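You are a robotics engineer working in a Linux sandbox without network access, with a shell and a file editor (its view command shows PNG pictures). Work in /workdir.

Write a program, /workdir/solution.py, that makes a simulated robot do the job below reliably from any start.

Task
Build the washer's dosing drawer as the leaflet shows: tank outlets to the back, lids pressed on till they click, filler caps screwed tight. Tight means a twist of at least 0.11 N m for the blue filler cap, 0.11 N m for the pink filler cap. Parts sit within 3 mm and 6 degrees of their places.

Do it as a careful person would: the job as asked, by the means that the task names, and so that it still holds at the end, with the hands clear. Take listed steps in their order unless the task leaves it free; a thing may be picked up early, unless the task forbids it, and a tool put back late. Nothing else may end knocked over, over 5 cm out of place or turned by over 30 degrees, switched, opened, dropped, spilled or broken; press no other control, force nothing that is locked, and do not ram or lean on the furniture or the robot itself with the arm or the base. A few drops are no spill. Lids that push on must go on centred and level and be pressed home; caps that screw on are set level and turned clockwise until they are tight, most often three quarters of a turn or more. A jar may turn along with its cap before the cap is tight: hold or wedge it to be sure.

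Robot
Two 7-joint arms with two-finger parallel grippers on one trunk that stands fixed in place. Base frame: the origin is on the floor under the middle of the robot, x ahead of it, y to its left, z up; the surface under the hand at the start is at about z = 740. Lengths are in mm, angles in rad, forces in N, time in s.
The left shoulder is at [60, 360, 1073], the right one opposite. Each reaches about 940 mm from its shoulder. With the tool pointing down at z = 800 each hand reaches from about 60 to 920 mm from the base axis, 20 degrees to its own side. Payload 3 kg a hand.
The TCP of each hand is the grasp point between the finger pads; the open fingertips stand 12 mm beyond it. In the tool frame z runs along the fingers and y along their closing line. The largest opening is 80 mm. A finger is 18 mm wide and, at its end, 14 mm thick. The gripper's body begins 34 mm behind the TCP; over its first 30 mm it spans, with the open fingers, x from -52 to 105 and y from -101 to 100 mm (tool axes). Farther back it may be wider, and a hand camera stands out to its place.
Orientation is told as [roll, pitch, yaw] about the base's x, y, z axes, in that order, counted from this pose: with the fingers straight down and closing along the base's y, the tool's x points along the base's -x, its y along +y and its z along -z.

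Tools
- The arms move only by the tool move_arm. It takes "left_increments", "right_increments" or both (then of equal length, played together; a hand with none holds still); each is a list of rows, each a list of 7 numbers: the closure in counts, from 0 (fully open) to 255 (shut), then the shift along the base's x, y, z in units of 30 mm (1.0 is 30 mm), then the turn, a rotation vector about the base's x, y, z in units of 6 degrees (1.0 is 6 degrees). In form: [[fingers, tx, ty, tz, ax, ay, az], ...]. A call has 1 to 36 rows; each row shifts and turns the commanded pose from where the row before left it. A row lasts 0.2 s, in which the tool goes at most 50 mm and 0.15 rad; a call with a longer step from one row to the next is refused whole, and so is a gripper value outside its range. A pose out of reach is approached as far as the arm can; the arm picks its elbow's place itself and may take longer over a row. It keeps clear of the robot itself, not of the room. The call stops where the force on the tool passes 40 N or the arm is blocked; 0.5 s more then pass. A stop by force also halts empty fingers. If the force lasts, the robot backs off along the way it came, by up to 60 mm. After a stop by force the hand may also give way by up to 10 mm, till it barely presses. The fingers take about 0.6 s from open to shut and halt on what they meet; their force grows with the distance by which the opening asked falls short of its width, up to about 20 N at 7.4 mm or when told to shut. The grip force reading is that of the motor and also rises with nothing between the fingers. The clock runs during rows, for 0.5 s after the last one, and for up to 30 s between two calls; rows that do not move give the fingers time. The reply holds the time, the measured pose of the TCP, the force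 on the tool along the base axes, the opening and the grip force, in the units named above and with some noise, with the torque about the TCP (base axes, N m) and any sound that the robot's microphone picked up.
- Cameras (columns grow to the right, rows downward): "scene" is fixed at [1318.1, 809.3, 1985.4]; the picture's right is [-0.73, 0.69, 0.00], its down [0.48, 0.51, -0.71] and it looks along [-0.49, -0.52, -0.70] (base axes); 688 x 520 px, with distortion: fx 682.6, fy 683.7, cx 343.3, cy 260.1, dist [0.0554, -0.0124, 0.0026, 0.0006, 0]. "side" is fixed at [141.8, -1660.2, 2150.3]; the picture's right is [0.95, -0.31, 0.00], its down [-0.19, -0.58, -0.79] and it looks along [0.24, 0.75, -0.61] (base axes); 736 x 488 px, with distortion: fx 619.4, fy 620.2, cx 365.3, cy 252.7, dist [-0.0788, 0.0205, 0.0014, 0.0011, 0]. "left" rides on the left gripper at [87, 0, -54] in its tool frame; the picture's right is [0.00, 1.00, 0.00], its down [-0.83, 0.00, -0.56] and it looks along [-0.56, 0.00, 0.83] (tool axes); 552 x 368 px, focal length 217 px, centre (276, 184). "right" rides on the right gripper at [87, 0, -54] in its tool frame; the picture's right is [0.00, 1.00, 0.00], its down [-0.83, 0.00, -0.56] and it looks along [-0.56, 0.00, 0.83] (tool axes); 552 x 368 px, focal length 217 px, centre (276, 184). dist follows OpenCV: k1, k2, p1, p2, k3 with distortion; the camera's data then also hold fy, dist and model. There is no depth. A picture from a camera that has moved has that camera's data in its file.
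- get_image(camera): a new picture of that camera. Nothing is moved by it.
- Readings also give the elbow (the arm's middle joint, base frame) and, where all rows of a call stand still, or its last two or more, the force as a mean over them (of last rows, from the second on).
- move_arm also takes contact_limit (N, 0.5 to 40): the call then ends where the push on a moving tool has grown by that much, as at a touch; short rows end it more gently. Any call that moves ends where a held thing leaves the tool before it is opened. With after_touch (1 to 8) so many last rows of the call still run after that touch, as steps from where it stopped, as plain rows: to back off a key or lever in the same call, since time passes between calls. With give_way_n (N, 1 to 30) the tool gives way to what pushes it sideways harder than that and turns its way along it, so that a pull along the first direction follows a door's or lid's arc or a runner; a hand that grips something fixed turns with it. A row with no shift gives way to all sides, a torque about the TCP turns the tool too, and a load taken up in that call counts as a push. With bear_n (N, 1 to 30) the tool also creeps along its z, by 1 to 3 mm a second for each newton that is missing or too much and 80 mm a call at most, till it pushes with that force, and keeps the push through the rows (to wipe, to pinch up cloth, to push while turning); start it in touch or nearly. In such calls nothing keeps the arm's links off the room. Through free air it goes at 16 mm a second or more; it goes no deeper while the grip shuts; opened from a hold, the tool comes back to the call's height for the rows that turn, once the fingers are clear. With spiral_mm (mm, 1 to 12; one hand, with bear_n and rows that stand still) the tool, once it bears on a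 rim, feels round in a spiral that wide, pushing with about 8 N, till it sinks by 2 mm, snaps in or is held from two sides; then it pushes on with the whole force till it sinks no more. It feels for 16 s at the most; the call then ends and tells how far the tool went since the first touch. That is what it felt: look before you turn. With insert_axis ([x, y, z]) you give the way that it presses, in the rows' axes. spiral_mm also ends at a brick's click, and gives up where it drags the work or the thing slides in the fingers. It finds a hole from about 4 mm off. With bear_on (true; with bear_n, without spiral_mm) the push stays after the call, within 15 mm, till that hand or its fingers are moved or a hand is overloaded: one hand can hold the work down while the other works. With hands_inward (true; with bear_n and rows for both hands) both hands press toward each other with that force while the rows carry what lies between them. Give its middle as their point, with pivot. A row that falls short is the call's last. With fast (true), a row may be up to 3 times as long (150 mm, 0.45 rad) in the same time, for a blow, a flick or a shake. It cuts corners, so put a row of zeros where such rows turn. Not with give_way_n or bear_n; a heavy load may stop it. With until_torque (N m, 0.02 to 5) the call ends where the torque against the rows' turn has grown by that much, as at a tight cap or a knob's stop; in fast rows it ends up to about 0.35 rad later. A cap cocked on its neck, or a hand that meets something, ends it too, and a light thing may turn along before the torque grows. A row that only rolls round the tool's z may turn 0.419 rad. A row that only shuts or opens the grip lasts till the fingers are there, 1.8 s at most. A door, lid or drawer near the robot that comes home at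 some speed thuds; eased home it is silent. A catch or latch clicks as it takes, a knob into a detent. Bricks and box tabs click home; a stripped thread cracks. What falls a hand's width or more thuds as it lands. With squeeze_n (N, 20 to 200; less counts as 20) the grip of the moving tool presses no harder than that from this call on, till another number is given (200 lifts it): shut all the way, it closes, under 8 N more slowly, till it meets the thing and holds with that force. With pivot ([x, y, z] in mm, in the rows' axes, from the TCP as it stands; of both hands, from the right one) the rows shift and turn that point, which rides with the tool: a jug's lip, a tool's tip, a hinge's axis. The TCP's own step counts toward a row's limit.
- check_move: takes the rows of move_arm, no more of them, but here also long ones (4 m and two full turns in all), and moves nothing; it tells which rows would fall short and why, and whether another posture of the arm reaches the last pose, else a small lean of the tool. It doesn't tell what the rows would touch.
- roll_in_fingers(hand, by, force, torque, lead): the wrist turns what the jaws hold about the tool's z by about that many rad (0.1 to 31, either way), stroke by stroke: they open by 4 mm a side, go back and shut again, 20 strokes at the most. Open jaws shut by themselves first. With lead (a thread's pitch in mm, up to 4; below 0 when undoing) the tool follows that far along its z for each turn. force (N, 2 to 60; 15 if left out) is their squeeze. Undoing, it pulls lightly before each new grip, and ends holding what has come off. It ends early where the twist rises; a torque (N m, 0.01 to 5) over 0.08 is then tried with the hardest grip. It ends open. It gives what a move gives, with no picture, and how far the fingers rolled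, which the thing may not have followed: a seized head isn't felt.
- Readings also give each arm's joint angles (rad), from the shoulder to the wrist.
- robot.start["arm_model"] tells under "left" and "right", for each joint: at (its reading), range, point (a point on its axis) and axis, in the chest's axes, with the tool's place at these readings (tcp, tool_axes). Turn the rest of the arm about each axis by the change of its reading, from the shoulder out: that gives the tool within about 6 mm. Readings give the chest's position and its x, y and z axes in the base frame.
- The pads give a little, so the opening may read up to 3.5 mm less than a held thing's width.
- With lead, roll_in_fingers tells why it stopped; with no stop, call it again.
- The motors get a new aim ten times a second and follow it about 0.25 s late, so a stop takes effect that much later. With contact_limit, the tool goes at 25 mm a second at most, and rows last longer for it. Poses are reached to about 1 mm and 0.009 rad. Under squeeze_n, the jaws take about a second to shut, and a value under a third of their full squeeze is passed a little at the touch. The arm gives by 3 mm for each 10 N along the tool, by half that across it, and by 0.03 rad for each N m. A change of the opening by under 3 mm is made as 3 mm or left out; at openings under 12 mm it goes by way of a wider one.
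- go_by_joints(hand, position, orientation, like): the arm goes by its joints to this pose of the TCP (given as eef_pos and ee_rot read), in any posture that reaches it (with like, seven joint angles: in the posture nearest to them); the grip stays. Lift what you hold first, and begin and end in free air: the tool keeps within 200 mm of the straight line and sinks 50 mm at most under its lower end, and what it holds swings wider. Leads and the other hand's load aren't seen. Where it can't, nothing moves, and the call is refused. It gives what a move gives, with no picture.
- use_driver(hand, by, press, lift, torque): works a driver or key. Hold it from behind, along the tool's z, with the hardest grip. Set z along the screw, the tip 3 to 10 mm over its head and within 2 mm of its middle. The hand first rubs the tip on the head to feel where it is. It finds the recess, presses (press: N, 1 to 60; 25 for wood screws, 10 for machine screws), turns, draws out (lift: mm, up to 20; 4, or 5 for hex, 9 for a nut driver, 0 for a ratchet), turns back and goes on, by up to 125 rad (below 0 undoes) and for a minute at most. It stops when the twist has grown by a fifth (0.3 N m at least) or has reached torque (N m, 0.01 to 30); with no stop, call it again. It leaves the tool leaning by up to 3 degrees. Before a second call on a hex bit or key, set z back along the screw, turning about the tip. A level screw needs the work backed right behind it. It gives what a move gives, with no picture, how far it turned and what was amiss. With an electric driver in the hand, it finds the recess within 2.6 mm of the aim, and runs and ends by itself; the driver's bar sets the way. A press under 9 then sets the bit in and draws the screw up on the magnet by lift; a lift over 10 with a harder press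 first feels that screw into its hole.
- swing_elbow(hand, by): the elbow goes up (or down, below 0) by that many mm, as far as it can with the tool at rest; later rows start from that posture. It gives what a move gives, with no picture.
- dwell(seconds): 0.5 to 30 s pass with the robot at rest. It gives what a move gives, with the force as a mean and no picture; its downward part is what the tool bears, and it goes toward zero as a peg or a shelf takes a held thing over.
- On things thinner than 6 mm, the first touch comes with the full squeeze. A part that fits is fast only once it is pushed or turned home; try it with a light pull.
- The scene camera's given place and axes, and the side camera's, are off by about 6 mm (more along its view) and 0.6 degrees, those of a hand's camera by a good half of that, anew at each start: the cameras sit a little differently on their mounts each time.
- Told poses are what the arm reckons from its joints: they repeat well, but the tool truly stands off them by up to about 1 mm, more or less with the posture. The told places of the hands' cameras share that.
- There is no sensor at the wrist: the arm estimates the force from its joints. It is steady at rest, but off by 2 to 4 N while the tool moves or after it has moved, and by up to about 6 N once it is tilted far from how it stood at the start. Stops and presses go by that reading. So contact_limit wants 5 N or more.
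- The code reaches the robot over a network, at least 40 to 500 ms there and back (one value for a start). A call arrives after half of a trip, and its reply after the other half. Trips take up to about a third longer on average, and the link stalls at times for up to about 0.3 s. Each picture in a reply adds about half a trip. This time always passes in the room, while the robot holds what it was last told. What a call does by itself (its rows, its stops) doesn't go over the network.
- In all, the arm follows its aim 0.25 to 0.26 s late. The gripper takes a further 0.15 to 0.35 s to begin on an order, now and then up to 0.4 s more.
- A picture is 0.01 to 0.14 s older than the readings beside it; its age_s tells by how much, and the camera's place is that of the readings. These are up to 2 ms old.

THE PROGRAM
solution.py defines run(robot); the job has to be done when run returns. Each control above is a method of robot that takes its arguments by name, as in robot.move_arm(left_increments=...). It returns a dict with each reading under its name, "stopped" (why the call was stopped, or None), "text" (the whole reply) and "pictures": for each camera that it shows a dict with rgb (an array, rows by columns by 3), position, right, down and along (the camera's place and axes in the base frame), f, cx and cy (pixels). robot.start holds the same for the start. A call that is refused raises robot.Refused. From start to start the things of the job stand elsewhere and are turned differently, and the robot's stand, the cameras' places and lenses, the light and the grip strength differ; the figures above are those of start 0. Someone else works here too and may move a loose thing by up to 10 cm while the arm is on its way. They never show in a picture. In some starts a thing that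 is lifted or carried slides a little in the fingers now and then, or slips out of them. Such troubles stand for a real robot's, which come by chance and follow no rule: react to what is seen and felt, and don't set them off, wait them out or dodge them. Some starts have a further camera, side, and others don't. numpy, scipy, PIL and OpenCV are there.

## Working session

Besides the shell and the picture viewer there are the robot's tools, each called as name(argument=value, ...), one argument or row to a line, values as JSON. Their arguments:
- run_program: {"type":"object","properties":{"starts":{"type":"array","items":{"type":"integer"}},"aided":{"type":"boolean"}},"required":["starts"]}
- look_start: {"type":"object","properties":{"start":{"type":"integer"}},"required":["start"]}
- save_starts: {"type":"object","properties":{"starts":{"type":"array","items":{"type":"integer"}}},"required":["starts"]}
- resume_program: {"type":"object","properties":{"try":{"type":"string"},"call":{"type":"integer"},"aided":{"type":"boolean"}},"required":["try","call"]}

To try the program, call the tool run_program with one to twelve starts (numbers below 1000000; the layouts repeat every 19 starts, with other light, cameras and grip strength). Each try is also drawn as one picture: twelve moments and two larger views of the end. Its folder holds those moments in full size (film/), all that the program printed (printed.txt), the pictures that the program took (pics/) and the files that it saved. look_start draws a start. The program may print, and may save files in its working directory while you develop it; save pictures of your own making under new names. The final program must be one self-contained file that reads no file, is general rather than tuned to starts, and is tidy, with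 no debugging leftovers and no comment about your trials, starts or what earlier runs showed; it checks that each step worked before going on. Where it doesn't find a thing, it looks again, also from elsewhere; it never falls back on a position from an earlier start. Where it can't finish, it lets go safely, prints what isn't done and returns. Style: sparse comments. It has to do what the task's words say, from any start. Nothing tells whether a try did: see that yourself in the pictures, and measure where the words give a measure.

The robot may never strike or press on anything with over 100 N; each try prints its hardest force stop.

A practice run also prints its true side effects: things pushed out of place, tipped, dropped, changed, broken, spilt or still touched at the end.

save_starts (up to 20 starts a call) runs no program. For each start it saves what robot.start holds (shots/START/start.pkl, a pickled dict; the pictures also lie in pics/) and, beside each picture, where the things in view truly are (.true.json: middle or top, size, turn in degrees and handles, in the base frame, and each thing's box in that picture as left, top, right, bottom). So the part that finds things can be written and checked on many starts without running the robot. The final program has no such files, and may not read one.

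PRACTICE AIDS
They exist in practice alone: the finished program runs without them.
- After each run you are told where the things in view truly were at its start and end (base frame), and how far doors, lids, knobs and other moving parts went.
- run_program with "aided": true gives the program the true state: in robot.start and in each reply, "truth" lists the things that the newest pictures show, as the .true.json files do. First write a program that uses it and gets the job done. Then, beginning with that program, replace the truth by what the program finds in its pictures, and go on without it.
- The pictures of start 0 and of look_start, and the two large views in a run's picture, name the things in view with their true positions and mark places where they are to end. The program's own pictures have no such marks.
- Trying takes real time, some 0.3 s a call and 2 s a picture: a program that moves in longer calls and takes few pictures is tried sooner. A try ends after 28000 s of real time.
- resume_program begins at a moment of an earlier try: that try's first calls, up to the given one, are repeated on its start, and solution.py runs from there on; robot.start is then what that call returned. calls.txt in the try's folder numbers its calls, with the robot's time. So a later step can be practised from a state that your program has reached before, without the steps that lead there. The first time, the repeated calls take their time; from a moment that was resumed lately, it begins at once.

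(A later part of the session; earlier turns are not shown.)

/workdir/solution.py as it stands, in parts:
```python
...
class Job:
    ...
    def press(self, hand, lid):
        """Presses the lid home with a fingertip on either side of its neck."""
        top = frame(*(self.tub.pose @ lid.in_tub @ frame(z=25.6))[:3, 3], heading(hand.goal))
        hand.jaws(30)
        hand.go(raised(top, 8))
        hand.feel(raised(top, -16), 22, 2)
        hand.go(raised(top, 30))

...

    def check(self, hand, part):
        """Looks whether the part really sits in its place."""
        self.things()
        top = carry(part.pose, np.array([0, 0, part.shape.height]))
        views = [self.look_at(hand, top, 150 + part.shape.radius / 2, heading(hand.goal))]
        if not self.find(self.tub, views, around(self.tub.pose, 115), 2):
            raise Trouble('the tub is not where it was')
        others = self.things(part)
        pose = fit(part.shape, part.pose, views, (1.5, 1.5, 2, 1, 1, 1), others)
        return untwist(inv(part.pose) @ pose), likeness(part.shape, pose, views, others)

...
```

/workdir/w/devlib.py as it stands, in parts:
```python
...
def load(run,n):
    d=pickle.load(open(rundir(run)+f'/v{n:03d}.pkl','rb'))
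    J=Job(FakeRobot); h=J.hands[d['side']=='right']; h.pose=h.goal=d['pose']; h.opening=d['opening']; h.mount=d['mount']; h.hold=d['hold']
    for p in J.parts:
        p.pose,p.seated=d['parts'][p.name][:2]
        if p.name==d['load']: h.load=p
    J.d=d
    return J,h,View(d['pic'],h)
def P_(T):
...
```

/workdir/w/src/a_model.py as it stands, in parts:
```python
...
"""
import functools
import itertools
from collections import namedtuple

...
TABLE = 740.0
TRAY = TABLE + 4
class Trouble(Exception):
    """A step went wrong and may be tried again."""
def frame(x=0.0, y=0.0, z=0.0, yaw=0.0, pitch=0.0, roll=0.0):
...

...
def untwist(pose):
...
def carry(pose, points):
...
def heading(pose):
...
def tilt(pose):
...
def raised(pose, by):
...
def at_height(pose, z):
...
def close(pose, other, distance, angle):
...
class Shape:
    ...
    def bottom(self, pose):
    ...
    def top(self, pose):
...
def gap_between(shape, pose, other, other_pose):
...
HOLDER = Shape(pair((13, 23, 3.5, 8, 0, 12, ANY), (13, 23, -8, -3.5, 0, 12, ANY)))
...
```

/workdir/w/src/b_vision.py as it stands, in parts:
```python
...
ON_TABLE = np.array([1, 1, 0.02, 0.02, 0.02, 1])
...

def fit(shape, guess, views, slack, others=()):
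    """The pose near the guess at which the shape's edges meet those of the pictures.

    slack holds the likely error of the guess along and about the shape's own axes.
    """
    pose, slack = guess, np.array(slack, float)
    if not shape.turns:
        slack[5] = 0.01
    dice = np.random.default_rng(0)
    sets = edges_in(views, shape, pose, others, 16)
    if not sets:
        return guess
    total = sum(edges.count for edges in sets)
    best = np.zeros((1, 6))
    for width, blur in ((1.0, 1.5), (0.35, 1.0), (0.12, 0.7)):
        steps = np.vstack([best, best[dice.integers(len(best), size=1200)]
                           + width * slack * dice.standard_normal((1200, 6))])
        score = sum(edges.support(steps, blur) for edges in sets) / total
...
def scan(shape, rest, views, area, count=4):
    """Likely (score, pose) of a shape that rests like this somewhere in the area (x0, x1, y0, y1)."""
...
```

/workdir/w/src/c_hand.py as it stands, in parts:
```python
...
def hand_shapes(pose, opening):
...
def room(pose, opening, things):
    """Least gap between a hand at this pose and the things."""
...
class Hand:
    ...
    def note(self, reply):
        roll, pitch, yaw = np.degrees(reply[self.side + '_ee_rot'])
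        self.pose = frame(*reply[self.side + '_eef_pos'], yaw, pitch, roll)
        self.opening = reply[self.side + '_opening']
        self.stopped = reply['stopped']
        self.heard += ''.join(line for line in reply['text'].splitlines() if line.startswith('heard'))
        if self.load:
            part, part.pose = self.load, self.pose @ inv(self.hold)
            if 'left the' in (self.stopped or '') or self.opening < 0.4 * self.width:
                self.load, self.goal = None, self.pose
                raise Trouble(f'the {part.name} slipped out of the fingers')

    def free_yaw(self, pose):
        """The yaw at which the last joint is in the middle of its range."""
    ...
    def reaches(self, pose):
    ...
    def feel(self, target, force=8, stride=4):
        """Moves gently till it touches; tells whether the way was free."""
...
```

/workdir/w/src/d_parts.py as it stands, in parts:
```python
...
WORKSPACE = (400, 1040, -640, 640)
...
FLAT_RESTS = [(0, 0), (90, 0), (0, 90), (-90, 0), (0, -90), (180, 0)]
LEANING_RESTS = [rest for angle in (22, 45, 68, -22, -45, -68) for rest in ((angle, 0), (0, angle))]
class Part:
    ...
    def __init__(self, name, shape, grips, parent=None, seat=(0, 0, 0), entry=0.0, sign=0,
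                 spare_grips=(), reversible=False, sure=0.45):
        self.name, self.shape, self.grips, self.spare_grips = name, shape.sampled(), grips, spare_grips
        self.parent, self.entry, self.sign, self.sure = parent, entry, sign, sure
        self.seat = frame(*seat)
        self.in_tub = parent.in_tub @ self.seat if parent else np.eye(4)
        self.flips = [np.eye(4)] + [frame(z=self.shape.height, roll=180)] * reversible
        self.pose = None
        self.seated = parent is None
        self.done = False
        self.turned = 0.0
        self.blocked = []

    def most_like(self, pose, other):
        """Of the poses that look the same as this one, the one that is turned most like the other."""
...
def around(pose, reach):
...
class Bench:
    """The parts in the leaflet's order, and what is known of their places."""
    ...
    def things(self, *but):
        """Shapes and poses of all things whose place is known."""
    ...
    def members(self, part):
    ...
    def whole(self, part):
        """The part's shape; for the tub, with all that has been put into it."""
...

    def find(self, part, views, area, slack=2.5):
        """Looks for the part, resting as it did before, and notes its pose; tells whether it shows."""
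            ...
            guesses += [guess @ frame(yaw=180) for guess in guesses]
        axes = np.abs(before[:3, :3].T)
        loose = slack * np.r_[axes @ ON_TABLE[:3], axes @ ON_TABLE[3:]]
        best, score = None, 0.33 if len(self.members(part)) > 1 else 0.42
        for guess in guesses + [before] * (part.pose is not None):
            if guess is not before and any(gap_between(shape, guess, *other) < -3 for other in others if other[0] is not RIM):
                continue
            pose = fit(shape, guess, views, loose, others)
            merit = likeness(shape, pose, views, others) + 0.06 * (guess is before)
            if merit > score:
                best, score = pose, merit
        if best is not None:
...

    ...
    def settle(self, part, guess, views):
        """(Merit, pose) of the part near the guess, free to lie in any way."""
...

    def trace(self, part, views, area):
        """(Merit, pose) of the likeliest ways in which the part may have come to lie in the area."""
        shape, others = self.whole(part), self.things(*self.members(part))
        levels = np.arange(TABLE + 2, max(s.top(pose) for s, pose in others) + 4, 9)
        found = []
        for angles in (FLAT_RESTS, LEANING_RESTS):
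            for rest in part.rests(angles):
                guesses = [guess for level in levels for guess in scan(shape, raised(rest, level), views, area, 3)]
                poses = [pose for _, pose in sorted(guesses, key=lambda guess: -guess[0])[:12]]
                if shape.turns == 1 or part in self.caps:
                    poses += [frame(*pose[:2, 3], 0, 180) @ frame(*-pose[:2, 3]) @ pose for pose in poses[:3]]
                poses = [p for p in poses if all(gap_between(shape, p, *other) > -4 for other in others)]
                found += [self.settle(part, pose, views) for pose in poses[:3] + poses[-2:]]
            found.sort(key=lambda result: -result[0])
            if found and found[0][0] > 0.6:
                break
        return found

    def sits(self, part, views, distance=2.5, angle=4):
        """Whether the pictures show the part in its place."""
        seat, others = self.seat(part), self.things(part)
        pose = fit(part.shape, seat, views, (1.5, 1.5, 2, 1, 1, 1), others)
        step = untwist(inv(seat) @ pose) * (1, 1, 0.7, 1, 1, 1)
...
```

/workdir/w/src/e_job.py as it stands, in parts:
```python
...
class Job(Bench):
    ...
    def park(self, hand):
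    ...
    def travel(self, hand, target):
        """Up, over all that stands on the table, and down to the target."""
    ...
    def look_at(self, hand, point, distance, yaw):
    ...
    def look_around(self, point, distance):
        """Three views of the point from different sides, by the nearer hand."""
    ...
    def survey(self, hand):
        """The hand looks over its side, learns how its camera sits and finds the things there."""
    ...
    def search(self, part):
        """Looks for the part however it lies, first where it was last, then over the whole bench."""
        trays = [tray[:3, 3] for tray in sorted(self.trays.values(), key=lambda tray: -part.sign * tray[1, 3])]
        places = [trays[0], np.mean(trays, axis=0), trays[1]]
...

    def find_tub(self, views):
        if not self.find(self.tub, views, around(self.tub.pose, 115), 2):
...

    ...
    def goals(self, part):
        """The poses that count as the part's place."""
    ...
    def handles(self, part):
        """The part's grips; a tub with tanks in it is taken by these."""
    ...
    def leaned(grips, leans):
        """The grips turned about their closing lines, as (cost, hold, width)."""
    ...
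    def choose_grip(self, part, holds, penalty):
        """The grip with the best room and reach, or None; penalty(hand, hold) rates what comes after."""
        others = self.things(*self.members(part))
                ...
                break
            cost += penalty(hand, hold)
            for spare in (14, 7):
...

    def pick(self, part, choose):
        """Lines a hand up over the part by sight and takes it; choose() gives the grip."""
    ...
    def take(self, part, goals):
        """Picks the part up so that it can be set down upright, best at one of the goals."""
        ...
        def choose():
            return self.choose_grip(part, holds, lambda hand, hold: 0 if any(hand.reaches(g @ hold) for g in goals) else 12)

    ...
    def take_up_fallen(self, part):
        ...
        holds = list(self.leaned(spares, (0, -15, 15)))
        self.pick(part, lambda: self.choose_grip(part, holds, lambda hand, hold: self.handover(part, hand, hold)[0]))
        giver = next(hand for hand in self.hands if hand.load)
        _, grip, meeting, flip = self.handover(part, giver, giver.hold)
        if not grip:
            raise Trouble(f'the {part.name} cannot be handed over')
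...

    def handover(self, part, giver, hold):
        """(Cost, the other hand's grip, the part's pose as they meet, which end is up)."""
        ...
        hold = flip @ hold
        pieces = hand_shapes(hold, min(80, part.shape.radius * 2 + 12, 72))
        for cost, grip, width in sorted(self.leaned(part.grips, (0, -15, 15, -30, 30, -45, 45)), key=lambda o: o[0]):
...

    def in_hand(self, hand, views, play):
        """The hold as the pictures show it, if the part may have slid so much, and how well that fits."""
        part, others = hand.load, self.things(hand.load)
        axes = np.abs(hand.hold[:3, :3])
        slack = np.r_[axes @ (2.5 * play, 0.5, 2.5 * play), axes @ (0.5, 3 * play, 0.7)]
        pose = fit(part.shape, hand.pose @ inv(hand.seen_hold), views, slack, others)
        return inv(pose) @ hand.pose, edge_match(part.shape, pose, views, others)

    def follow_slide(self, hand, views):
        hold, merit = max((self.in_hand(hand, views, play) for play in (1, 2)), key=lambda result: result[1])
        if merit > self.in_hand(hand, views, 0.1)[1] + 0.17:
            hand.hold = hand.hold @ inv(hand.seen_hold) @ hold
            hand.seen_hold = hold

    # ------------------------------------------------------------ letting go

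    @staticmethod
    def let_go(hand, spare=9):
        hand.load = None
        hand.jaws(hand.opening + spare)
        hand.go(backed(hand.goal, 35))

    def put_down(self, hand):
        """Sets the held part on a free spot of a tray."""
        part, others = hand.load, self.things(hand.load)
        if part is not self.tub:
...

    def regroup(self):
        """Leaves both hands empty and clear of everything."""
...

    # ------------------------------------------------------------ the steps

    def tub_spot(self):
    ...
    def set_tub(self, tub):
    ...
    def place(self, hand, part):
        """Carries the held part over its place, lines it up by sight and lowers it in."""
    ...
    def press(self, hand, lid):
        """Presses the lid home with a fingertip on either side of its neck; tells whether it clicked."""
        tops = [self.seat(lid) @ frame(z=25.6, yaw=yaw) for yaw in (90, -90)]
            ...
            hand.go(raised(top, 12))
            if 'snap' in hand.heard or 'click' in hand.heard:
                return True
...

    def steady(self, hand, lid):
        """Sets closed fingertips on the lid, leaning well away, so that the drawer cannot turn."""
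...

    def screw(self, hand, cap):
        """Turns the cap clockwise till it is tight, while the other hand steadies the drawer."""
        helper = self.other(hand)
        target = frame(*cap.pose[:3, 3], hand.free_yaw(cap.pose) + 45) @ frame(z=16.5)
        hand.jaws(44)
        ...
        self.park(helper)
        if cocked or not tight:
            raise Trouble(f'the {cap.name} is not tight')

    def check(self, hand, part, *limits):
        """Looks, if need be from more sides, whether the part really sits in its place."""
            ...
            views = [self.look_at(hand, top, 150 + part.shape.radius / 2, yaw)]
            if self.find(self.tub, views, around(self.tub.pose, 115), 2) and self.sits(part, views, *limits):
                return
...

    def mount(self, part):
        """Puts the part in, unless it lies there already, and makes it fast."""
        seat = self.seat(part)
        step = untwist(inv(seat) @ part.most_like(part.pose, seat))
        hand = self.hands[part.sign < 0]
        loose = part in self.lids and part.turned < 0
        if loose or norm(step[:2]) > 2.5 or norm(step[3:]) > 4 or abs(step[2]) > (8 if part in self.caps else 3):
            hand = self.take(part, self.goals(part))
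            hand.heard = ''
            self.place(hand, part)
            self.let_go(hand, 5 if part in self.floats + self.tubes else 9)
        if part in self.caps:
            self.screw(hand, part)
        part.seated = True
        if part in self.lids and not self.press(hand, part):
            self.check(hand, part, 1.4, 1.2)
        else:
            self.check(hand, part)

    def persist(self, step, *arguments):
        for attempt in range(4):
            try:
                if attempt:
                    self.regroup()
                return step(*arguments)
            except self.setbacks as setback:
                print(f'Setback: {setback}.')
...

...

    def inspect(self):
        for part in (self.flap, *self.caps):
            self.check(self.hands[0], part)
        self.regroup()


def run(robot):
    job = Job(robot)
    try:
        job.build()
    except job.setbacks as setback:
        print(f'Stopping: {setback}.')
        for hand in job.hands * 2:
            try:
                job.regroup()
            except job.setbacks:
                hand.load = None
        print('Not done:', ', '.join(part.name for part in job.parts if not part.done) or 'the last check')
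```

```bash
cd /workdir/w; python3 - <<'E'
def sub(p,*pairs):
    s=open(p).read()
    for a,b in pairs:
        if isinstance(a,tuple):
            i=s.index(a[0]); j=s.index(a[1],i) if a[1] else len(s); s=s[:i]+b+s[j:]
        else:
            assert a in s,a; s=s.replace(a,b)
    open(p,'w').write(s)
open('sub.py','w').write('''def sub(p,*pairs):
    p='/workdir/w/'+p; s=open(p).read()
    for a,b in pairs:
        if isinstance(a,tuple):
            i=s.index(a[0]); j=s.index(a[1],i) if a[1] else len(s); s=s[:i]+b+s[j:]
        else:
            assert a in s,a; s=s.replace(a,b)
    open(p,'w').write(s)
''')
sub('src/a_model.py',("import functools\n","import contextlib\nimport functools\n"))
sub('src/c_hand.py',('''            part, part.pose = self.load, self.pose @ inv(self.hold)
''','''            part = self.load
            part.pose = self.pose @ inv(self.hold)
'''))
sub('src/b_vision.py',('''def fit(shape, guess''','''def slack_along(axes, slack):
    """Shifts and turns along the axes of a frame, restated for a part with these axes in it."""
    return np.sqrt(np.reshape(slack, (2, 3)) ** 2 @ axes[:3, :3] ** 2).ravel()


def fit(shape, guess'''))
sub('src/d_parts.py',
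('''        self.done = False
        self.turned = 0.0
''','''        self.done = self.fast = self.misfit = False
        self.turned = 0.0
'''),
('''        axes = np.abs(before[:3, :3].T)
        loose = slack * np.r_[axes @ ON_TABLE[:3], axes @ ON_TABLE[3:]]
''',''),
("fit(shape, guess, views, loose, others)","fit(shape, guess, views, slack_along(before, slack * ON_TABLE), others)"),
("        best, score = None, 0.33 if len(self.members(part)) > 1 else 0.42\n","        best, score = None, self.least_merit(part)\n"),
('''    def find(self, part''','''    def least_merit(self, part):
        return 0.33 if len(self.members(part)) > 1 else 0.42

    def find(self, part'''),
('''        merit = likeness(shape, pose, views, others)
        if tilt(pose) < 6''','''        if not shape.turns:
            pose = pose @ frame(yaw=np.degrees(np.arctan2(pose[2, 1], pose[2, 0])))
        merit = likeness(shape, pose, views, others)
        if tilt(pose) < 6'''),
(("    def trace(","    def sits("),'''    def trace(self, part, views, area):
        """(Merit, pose) of the likeliest way in which the part may have come to lie in the area."""
        shape, others = self.whole(part), self.things(*self.members(part))
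        levels = np.arange(TABLE + 2, max(other.top(pose) for other, pose in others) + 4, 9)
        rests = part.rests(FLAT_RESTS + LEANING_RESTS)
        if part is self.tub:
            levels, rests = levels[:1], rests[:1]
        found = [(0, None)]
        for rest in rests:
            guesses = [guess for level in levels for guess in scan(shape, raised(rest, level), views, area, 3)]
            poses = (pose for _, pose in sorted(guesses, key=lambda guess: -guess[0]))
            free = (pose for pose in poses if all(gap_between(shape, pose, *other) > -5 for other in others))
            for pose in itertools.islice(free, 3):
                found.append(self.settle(part, pose, views))
                if shape.turns == 1 or tilt(rest) > 10 and len(part.flips) == 1:
                    middle = frame(*carry(pose, np.array([0, 0, shape.height / 2])))
                    found.append(self.settle(part, middle @ frame(yaw=180) @ inv(middle) @ pose, views))
            if max(merit for merit, _ in found) > 0.64:
                break
        return max(found, key=lambda result: result[0])

'''))
sub('src/e_job.py',
(("        trays = [tray[:3, 3] for","    def find_tub"),'''        trays = [tray[:2, 3] for tray in self.trays.values()]
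        middle = np.mean(trays, axis=0)
        last = part.pose[:2, 3] if part.pose is not None else self.trays[part.sign][:2, 3] if part.sign else middle
        places = [middle + (x, y) for x in (-90, 80) for y in range(-400, 401, 200)]
        for x, y in [last] + sorted(places, key=lambda place: norm(place - last)):
            views = self.look_around((x, y, TRAY + 20), 260)
            for other in [self.tub] + [p for p in self.order if not p.seated]:
                if other is not part and other.pose is not None and norm(other.pose[:2, 3] - (x, y)) < 170:
                    self.find(other, views, around(other.pose, 40))
            merit, pose = self.trace(part, views, around(frame(x, y), 140))
            if merit > 0.3:
                views = self.look_around(carry(pose, np.array([0, 0, part.shape.height / 2])), 180 + part.shape.radius / 2)
                merit, pose = self.settle(part, pose, views)
                if merit < 0.6:
                    merit, pose = max((merit, pose), self.trace(part, views, around(pose, 30)), key=lambda m: m[0])
                if merit > self.least_merit(part):
                    part.pose = pose
                    return
        raise Trouble(f'the {part.name} was not found')

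'''),
("penalty(hand, hold) rates","penalty(hand, hold, width) rates"),
("cost += penalty(hand, hold)","cost += penalty(hand, hold, width)"),
("lambda hand, hold: 0 if any(hand.reaches(g @ hold) for g in goals) else 12)","lambda hand, hold, _: 12 * all(not hand.reaches(g @ hold) for g in goals))"),
('''        self.pick(part, lambda: self.choose_grip(part, holds, lambda hand, hold: self.handover(part, hand, hold)[0]))
        giver = next(hand for hand in self.hands if hand.load)
        _, grip, meeting, flip = self.handover(part, giver, giver.hold)
''','''        giver = self.pick(part, lambda: self.choose_grip(part, holds, lambda *grip: self.handover(part, *grip)[0]))
        _, grip, meeting, flip = self.handover(part, giver, giver.hold, giver.width)
'''),
("def handover(self, part, giver, hold):","def handover(self, part, giver, hold, giver_width):"),
("hand_shapes(hold, min(80, part.shape.radius * 2 + 12, 72))","hand_shapes(hold, giver_width)"),
('''        axes = np.abs(hand.hold[:3, :3])
        slack = np.r_[axes @ (2.5 * play, 0.5, 2.5 * play), axes @ (0.5, 3 * play, 0.7)]
''','''        slack = slack_along(inv(hand.hold), (2.5 * play, 0.5, 2.5 * play, 0.5, 3 * play, 0.7))
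'''),
(("        part, others = hand.load, self.things(hand.load)\n        if part is not self.tub:\n            rest","    def regroup"),'''        part, others = hand.load, self.things(hand.load)
        spot = at_height(part.pose, TABLE)
        if part is not self.tub:
            rest = np.eye(4) if tilt(hand.hold) < 50 else inv(hand.hold)
            rest = frame(*-rest[:2, 3], TRAY - TABLE - part.shape.bottom(rest)) @ rest
            steps = range(-90, 91, 30)
            spots = [tray @ frame(x, y, 0, yaw) @ rest for tray in self.trays.values()
                     for x, y, yaw in itertools.product(steps, steps, range(0, 360, 90))]

            def merit(spot):
                if not hand.reaches(spot @ hand.hold):
                    return -np.inf
                gap = min(gap_between(part.shape, spot, *other) for other in others)
                return min(gap, room(spot @ hand.hold, hand.opening + 10, others), 16) - norm(spot[:2, 3] - (600, 0)) / 50

            spot = max(spots, key=merit)
            self.travel(hand, raised(spot @ hand.hold, 20))
        for _ in range(2):
            hand.feel(raised(spot @ hand.hold, -6), 8, 3)
        self.let_go(hand)
        part.pose = spot

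'''),
('''    # ------------------------------------------------------------ the steps
''','''    def give_up(self):
        with contextlib.suppress(*self.setbacks):
            self.regroup()
        for hand in self.hands:
            with contextlib.suppress(*self.setbacks):
                if hand.load:
                    hand.feel(at_height(hand.goal, TABLE), 8, 4)
                    self.let_go(hand)
        print('Not done:', ', '.join(part.name for part in self.parts if not part.done) or 'the last check')

    # ------------------------------------------------------------ the steps
'''),
("on either side of its neck; tells whether it clicked.","on either side of its neck."),
(("            if 'snap' in hand.heard","    def steady"),'''            lid.fast = lid.fast or 'snap' in hand.heard
            if lid.fast:
                break
        lid.misfit = not lid.fast

'''),
("target = frame(*cap.pose[:3, 3], hand.free_yaw(cap.pose) + 45) @ frame(z=16.5)","target = frame(*cap.pose[:2, 3], self.seat(cap)[2, 3] + 20.5, hand.free_yaw(cap.pose) + 45)"),
('''        if cocked or not tight:
''','''        cap.fast = tight and not cocked
        if not cap.fast:
'''),
("    def check(self, hand, part, *limits):","    def check(self, hand, part):"),
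("self.sits(part, views, *limits)","self.sits(part, views)"),
(("    def mount(self","    def persist"),'''    def mount(self, part):
        """Puts the part in, unless it lies there already, and makes it fast."""
        seat = self.seat(part)
        step = untwist(inv(seat) @ part.most_like(part.pose, seat))
        there = norm(step[:2]) < 2.5 and abs(step[2]) < 3 and norm(step[3:]) < 4 and not part.misfit
        on_neck = part in self.caps and norm(step[:2]) < 3 and abs(step[2]) < 7 and norm(step[3:]) < 8
        if there and (part.fast or part not in self.lids + self.caps):
            part.seated = True
            return
        hand = self.hands[part.sign < 0]
        hand.heard = ''
        if not there and not on_neck:
            part.fast = part.misfit = False
            part.turned = 0.0
            hand = self.take(part, self.goals(part))
            hand.heard = ''
            self.place(hand, part)
            self.let_go(hand, 5 if part in self.floats + self.tubes else 9)
        if part in self.caps:
            self.screw(hand, part)
        part.seated = True
        if part in self.lids:
            self.press(hand, part)
        self.check(hand, part)

'''),
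(("    def persist",None),'''    def inspect(self):
        """A last look at all that shows of the finished drawer."""
        hand = self.hands[0]
        views = [self.look_at(hand, carry(self.tub.pose, np.array([0, -20, 60])), 230, 0)]
        self.find_tub(views)
        for part in (self.flap, *self.lids, *self.caps, self.front):
            if not self.sits(part, views):
                self.check(hand, part)
        for hand in self.hands:
            self.park(hand)

    def get_bearings(self):
        middle = []
        for hand in self.hands:
            for _ in range(4):
                try:
                    middle.append(self.survey(hand))
                    break
                except self.setbacks as setback:
                    print(f'Setback: {setback}.')
                    self.regroup()
            else:
                raise Trouble(f'the {hand.side} side of the bench could not be made out')
        self.find(self.tub, middle, (*WORKSPACE[:2], -300, 300))

    def build(self):
        """Takes the steps in order; after a setback, frees the hands and looks for the part anew."""
        self.get_bearings()
        setbacks, shaken = Counter(), False
        while True:
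            part = next((part for part in self.parts if not part.done), None)
            try:
                if shaken:
                    self.regroup()
                if not part:
                    return self.inspect()
                if shaken or part.pose is None:
                    self.search(part)
                if part is self.tub:
                    self.set_tub(part)
                else:
                    self.mount(part)
                part.done, shaken = True, False
            except self.setbacks as setback:
                print(f'Setback: {setback}.')
                if part and part.parent:
                    part.seated = False
                shaken = True
                setbacks[part] += 1
                if setbacks[part] > 6:
                    raise Trouble('too many setbacks') from setback


def run(robot):
    job = Job(robot)
    try:
        job.build()
        print('The drawer is built.')
    except job.setbacks as setback:
        print(f'Stopping: {setback}.')
        job.give_up()
'''))
sub('src/a_model.py',("from collections import namedtuple","from collections import Counter, namedtuple"))
sub('src/d_parts.py',('''    def sits(self, part, views, distance=2.5, angle=4):
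        """Whether the pictures show the part in its place."""
''','''    def sits(self, part, views):
        """Whether the pictures show the part in its place; a lid that has not clicked has to be exact."""
        distance, angle = (1.4, 1.2) if part.misfit else (2.5, 4)
'''))
E
cat > hooks.py <<'E'


# ======== development hooks ========
import pickle as _pk, time as _tm, traceback as _tb
np.set_printoptions(suppress=True,precision=1,linewidth=200)
_LOG=open('log.txt','w'); _N={'pic':0,'call':0,'t':0}
def _log(*a): print('%4d'%_N['call'],*a,file=_LOG,flush=True)
def _P(T):
    if T is None: return 'None'
    r=untwist(frame(yaw=-heading(T))@T)[3:5]
    return '(%.1f %.1f %.1f y%.1f'%(*T[:3,3],heading(T))+(' t%.1f,%.1f)'%tuple(r) if norm(r)>.25 else ')')
def _wrap(cls,name,after):
    f=getattr(cls,name)
    def g(*a,**k):
        try: r=f(*a,**k)
        except Exception as e:
            if not getattr(e,'_seen',0): _log('!!',name,type(e).__name__,e); e._seen=1
            raise
        after(r,*a,**k); return r
    setattr(cls,name,g)
class _Spy:
    def __init__(s,r): s._r=r
    def __getattr__(s,n):
        f=getattr(s._r,n)
        if not callable(f) or n=='Refused': return f
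        def g(*a,**k):
            r=f(*a,**k); _N['call']+=1; _N['t']=r.get('t',_N['t']); _N['last']=r
            if n=='get_image': _N['pic']+=1
            for l in r['text'].splitlines():
                if l.startswith('heard'): _log('   ',l)
            if r.get('stopped') and 'changed by' not in r['stopped'] and 'torque asked' not in r['stopped']: _log('   STOPPED',r['stopped'][:110])
            return r
        return g
def _look(v,h):
    v.n=_N['pic']; J=_N.get('job')
    _pk.dump(dict(pic=_N['last']['pictures'][h.side],truth=_N['last'].get('truth'),side=h.side,pose=h.pose,opening=h.opening,mount=h.mount,load=h.load and h.load.name,hold=h.hold,seen=h.seen_hold,
       trays=J.trays,holder=J.fixtures.get(HOLDER),parts={p.name:(p.pose,p.seated) for p in J.parts}),open('v%03d.pkl'%v.n,'wb'))
    _log('   pic',v.n,h.side[0],_P(h.pose))
_wrap(Hand,'look',_look)
def _play(r,h,rows,**k):
    e=(h.pose-h.goal)[:3,3]; F=np.array(_N['last'][h.side+'_contact_force'])
    if k or not r or norm(e)>2.5: _log('   play',h.side[0],len(rows),list(k.values()) or '',_P(h.pose),*(('e',e) if r else ('STOP',)),*(('F',F) if norm(F)>4.5 else ()))
_wrap(Hand,'play',_play)
_wrap(Hand,'go',lambda *a,**k:0)
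_wrap(Hand,'jaws',lambda r,h,o:o==0 and _log('   shut',h.opening,_P(h.pose)))
_wrap(Hand,'roll',lambda r,h,**k:_log('   roll',r,_P(h.pose),h.stopped))
_lk=likeness; _LK=[]
def likeness(*a,**k):
    r=_lk(*a,**k); _LK.append((r,a[1])); return r
_f0=Bench.find
def _f1(J,part,views,*a,**k):
    _LK.clear(); b=part.pose; r=_f0(J,part,views,*a,**k)
    s=sorted(_LK,key=lambda x:-x[0]); _LK.clear()
    far=[m for m,T in s if part.pose is not None and not close(part.most_like(T,part.pose),part.pose,3,20)]
    _log('  find',part.name,bool(r),_P(part.pose),'%.2f/%.2f'%(s[0][0] if s else 0,far[0] if far else 0),[v.n for v in views])
    if r and b is not None and norm((b-part.pose)[:2,3])>9: _log('  MOVED',part.name,(part.pose-b)[:3,3])
    return r
Bench.find=_f1
_tr=Bench.trace
def _t1(J,part,views,area):
    t=_tm.process_time(); r=_tr(J,part,views,area); _log('  trace',part.name,'%.2f'%r[0],_P(r[1]),[v.n for v in views],'%.0fs'%(_tm.process_time()-t)); return r
Bench.trace=_t1
_wrap(Job,'search',lambda r,J,p:_log(' FOUND',p.name,_P(p.pose),'%.2f'%_LK[-1][0]))
_wrap(Bench,'find_tray',lambda r,J,t,v:_log('  tray',_P(J.trays[t.sign])))
_cal=calibrate
def calibrate(h,*a):
    r=_cal(h,*a); _log('  cal',h.side,np.round(untwist(h.mount),2).tolist()); return r
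_wrap(Job,'sight',lambda r,J,h,p:_log('  sight',p.name,'seat',_P(r)))
_fs=Job.follow_slide
def _f2(J,h,v):
    b=h.hold; _fs(J,h,v)
    if h.hold is not b: _log('   SLIDE',h.load.name,_P(inv(b)),'->',_P(inv(h.hold)))
Job.follow_slide=_f2
_wrap(Bench,'sits',lambda r,J,p,v:_log('  sits',p.name,bool(r),*((untwist(inv(J.seat(p))@_LK[-1][1]),'%.2f'%_LK[-1][0]) if _LK else ())))
_wrap(Job,'choose_grip',lambda r,J,p,*a:_log('  grip',p.name,*((r.hand.side[0],_P(p.pose@r.at),'hold',_P(r.hold),'%.0f'%r.opening) if r else ('None',))))
for _n in ('mount','set_tub','pick','place','take_up_fallen','put_down','screw','check','survey','grasp','find_tub'):
    _wrap(Job,_n,(lambda n:lambda r,J,*a,**k:n not in ('check','grasp','find_tub') and _log('' if n=='mount' else ' ',n,'ok',[x.name for x in a if isinstance(x,Part)],'t=%d'%_N['t']))(_n))
_init=Job.__init__
def _i(J,r): _N['job']=J; _init(J,r)
Job.__init__=_i
_run=run
def run(robot):
    t0=_tm.process_time()
    try: _run(_Spy(robot))
    except Exception: _log('CRASH',' '.join(l.strip().split(', ',1)[-1] for l in _tb.format_exc().splitlines() if l.startswith('  File') and not l.endswith(' g'))[-200:],_tb.format_exc().splitlines()[-1]); print(_tb.format_exc().splitlines()[-1])
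    print('t',_N['t'],'calls',_N['call'],'pics',_N['pic'],'cpu',round(_tm.process_time()-t0))
E
python3 - <<'E'
exec(open('/workdir/w/sub.py').read())
sub('devlib.py',("    for p in J.parts:\n        p.pose,p.seated=d['parts'][p.name][:2]\n","    J.trays=d.get('trays',{}); h.seen_hold=d.get('seen')\n    if d.get('holder') is not None: J.fixtures[HOLDER]=d['holder']\n    for p,(name,st) in zip(J.parts,d['parts'].items()):\n        p.pose,p.seated=st[:2]\n"),("if p.name==d['load']","if name==d['load']"))
sub('sm.sh',('left the\\|','STOPPED\\|CRASH\\|FOUND\\|'))
E
./build.sh; python3 -m pyflakes ../solution.py 2>/dev/null | head; cat > /tmp/t1.py <<'E'
exec(open('/workdir/w/devlib.py').read())
# offline: search for the tube that stood on the lid; grips for the far front and the cap by the rim
J,h,v=load((22,12),42); vs=[v,load((22,12),43)[2]]
J.trays={-1:frame(609,-318,740,-86),1:frame(669,294,740,-71)}
t=time.time(); m,T=J.trace(J.tubes[1],vs,around(frame(560,-282),140)); print(m,P_(T),time.time()-t)
J.tubes[1].pose=T
def g(J,p):
    t=time.time(); holds=list(J.leaned(J.handles(p),(0,-7,7,-14,14,-22,22))); goals=J.goals(p)
    r=J.choose_grip(p,holds,lambda hand,hold,_:12*all(not hand.reaches(x@hold) for x in goals)); print(p.name,r and (r.hand.side,P_(p.pose@r.at),P_(r.hold),r.opening),'%.1fs'%(time.time()-t))
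g(J,J.tubes[1])
J,h,v=load((22,8),66); J.trays={-1:frame(787,-205,740,-80),1:frame(825,394,740,-73)}; g(J,J.front)
J,h,v=load((22,10),60); J.trays={-1:frame(719,-268,740,-91),1:frame(751,321,740,-83)}; g(J,J.caps[0]); g(J,J.front); g(J,J.tub)
for p in (J.tubes[0],J.flap,J.floats[0],J.caps[0],J.lids[0],J.tanks[0],J.front):
    p.seated=False; old=p.pose
    for rest in p.rests(FLAT_RESTS)[1:]:
        p.pose=frame(690,320,744,25)@rest; t=time.time()
        spares=[(f@gr,w) for f in p.flips for gr,w in p.spare_grips]; holds=list(J.leaned(spares,(0,-15,15)))
        r=J.choose_grip(p,holds,lambda *gr:J.handover(p,*gr)[0])
        print(p.name,P_(rest),end=' -> ')
        if r:
            c,gr,M,flip=J.handover(p,r.hand,r.hold,r.width); print(r.hand.side,P_(p.pose@r.at),'taker',P_(gr.hold),'meet',P_(M@flip@r.hold),P_(M@gr.hold),end='')
        print(' %.1fs'%(time.time()-t))
    p.pose=frame(0,0,0)
E
export OMP_NUM_THREADS=1 OPENBLAS_NUM_THREADS=1; timeout 560 python3 /tmp/t1.py
```

```text
1511 lines
0.5266885982462752 (546.5 -320.7 756.5 y-8.6 t-0.0,-0.8) 6.3388752937316895
filter tube of the pink tank ('right', '(545.8 -320.6 806.5 y21.4 t-0.4,-0.7)', '(0.0 0.0 50.0 y30.0)', np.float64(30.0)) 0.1s
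drawer front ('left', '(895.3 415.2 810.4 y-73.5 t15.0,-0.0)', '(0.0 0.0 64.0 y0.0)', np.float64(61.128837773122655)) 0.1s
blue filler cap ('left', '(704.4 410.6 760.0 y-75.0)', '(0.0 0.0 16.0 y-75.0)', np.float64(46.0)) 0.1s
drawer front ('left', '(841.5 329.8 808.0 y-83.5)', '(0.0 0.0 64.0 y0.0)', np.float64(28.0)) 0.0s
tub ('right', '(673.0 -37.9 817.9 y0.4)', '(61.0 0.0 77.9 y90.0)', np.float64(68.0)) 1.4s
filter tube of the blue tank (0.0 0.0 8.0 y0.0 t0.0,90.0) -> left (700.9 325.1 757.2 y25.0) taker (0.0 0.0 50.0 y30.0) meet (600.0 -4.8 962.2 y-90.0 t-0.0,-45.0) (600.0 -35.4 985.4 y-60.0 t22.5,39.0) 0.1s
gel flap (0.0 0.0 29.5 y0.0 t0.0,90.0) ->  0.0s
gel flap (0.0 0.0 3.0 y0.0 t90.0,0.0) -> left (695.5 308.2 756.8 y-65.0) taker (0.0 0.0 47.0 y90.0) meet (600.0 -2.3 966.1 y-90.0 t0.0,-45.0) (600.0 -33.2 983.2 y90.0 t0.0,-45.0) 0.1s
float of the blue tank (0.0 0.0 13.0 y0.0 t0.0,90.0) -> left (688.2 319.2 763.0 y25.0) taker (3.0 -0.8 24.9 y165.0 t-0.0,-15.0) meet (599.9 6.0 952.1 y-86.1 t-3.6,-52.1) (600.9 -17.6 967.9 y74.5 t13.9,-50.4) 1.3s
blue filler cap (0.0 0.0 16.0 y0.0 t0.0,90.0) ->  6.1s
blue filler cap (0.0 0.0 13.8 y0.0 t0.0,180.0) -> left (690.0 320.0 759.8 y-20.0) taker (0.0 0.0 16.0 y105.0) meet (600.0 2.0 950.0 y-90.0 t-0.0,-90.0) (600.0 -16.0 950.0 y-30.0 t77.9,45.0) 0.0s
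blue lid (0.0 0.0 27.0 y0.0 t0.0,90.0) ->  0.0s
blue lid (0.0 0.0 65.0 y0.0 t90.0,0.0) ->  0.0s
blue lid (0.0 0.0 22.4 y0.0 t0.0,180.0) -> left (701.8 294.6 765.4 y-65.0) taker (0.0 0.0 17.5 y-90.0) meet (600.0 -1.0 978.0 y-90.0 t-0.0,-90.0) (600.0 -17.5 950.0 y90.0 t-0.0,-90.0) 0.0s
blue tank (0.0 0.0 27.0 y0.0 t0.0,90.0) -> left (703.2 362.7 792.9 y-65.0 t0.0,-15.0) taker (-0.0 -33.5 53.8 y90.0 t0.0,-45.0) meet (639.8 20.9 971.3 y-135.6 t35.9,-35.2) (614.6 -45.7 991.4 y10.8 t49.5,-8.9) 1.1s
blue tank (0.0 0.0 65.0 y0.0 t90.0,0.0) ->  0.0s
blue tank (0.0 0.0 27.0 y0.0 t0.0,-90.0) -> left (648.8 337.3 792.9 y-65.0 t-0.0,-15.0) taker (-0.0 -33.5 53.8 y90.0 t0.0,-45.0) meet (560.2 20.9 971.3 y-44.4 t-35.9,-35.2) (585.4 -45.7 991.4 y169.2 t-49.5,-8.9) 0.9s
blue tank (0.0 0.0 80.0 y0.0 t-90.0,0.0) ->  0.0s
blue tank (0.0 0.0 60.0 y0.0 t0.0,180.0) ->  0.0s
drawer front (0.0 0.0 97.7 y0.0 t0.0,90.0) ->  0.0s
drawer front (0.0 0.0 17.7 y0.0 t90.0,0.0) ->  0.3s
drawer front (0.0 0.0 97.7 y0.0 t0.0,-90.0) ->  0.0s
drawer front (0.0 0.0 18.2 y0.0 t-90.0,0.0) ->  0.3s
drawer front (0.0 0.0 68.0 y0.0 t0.0,180.0) ->  0.0s
```

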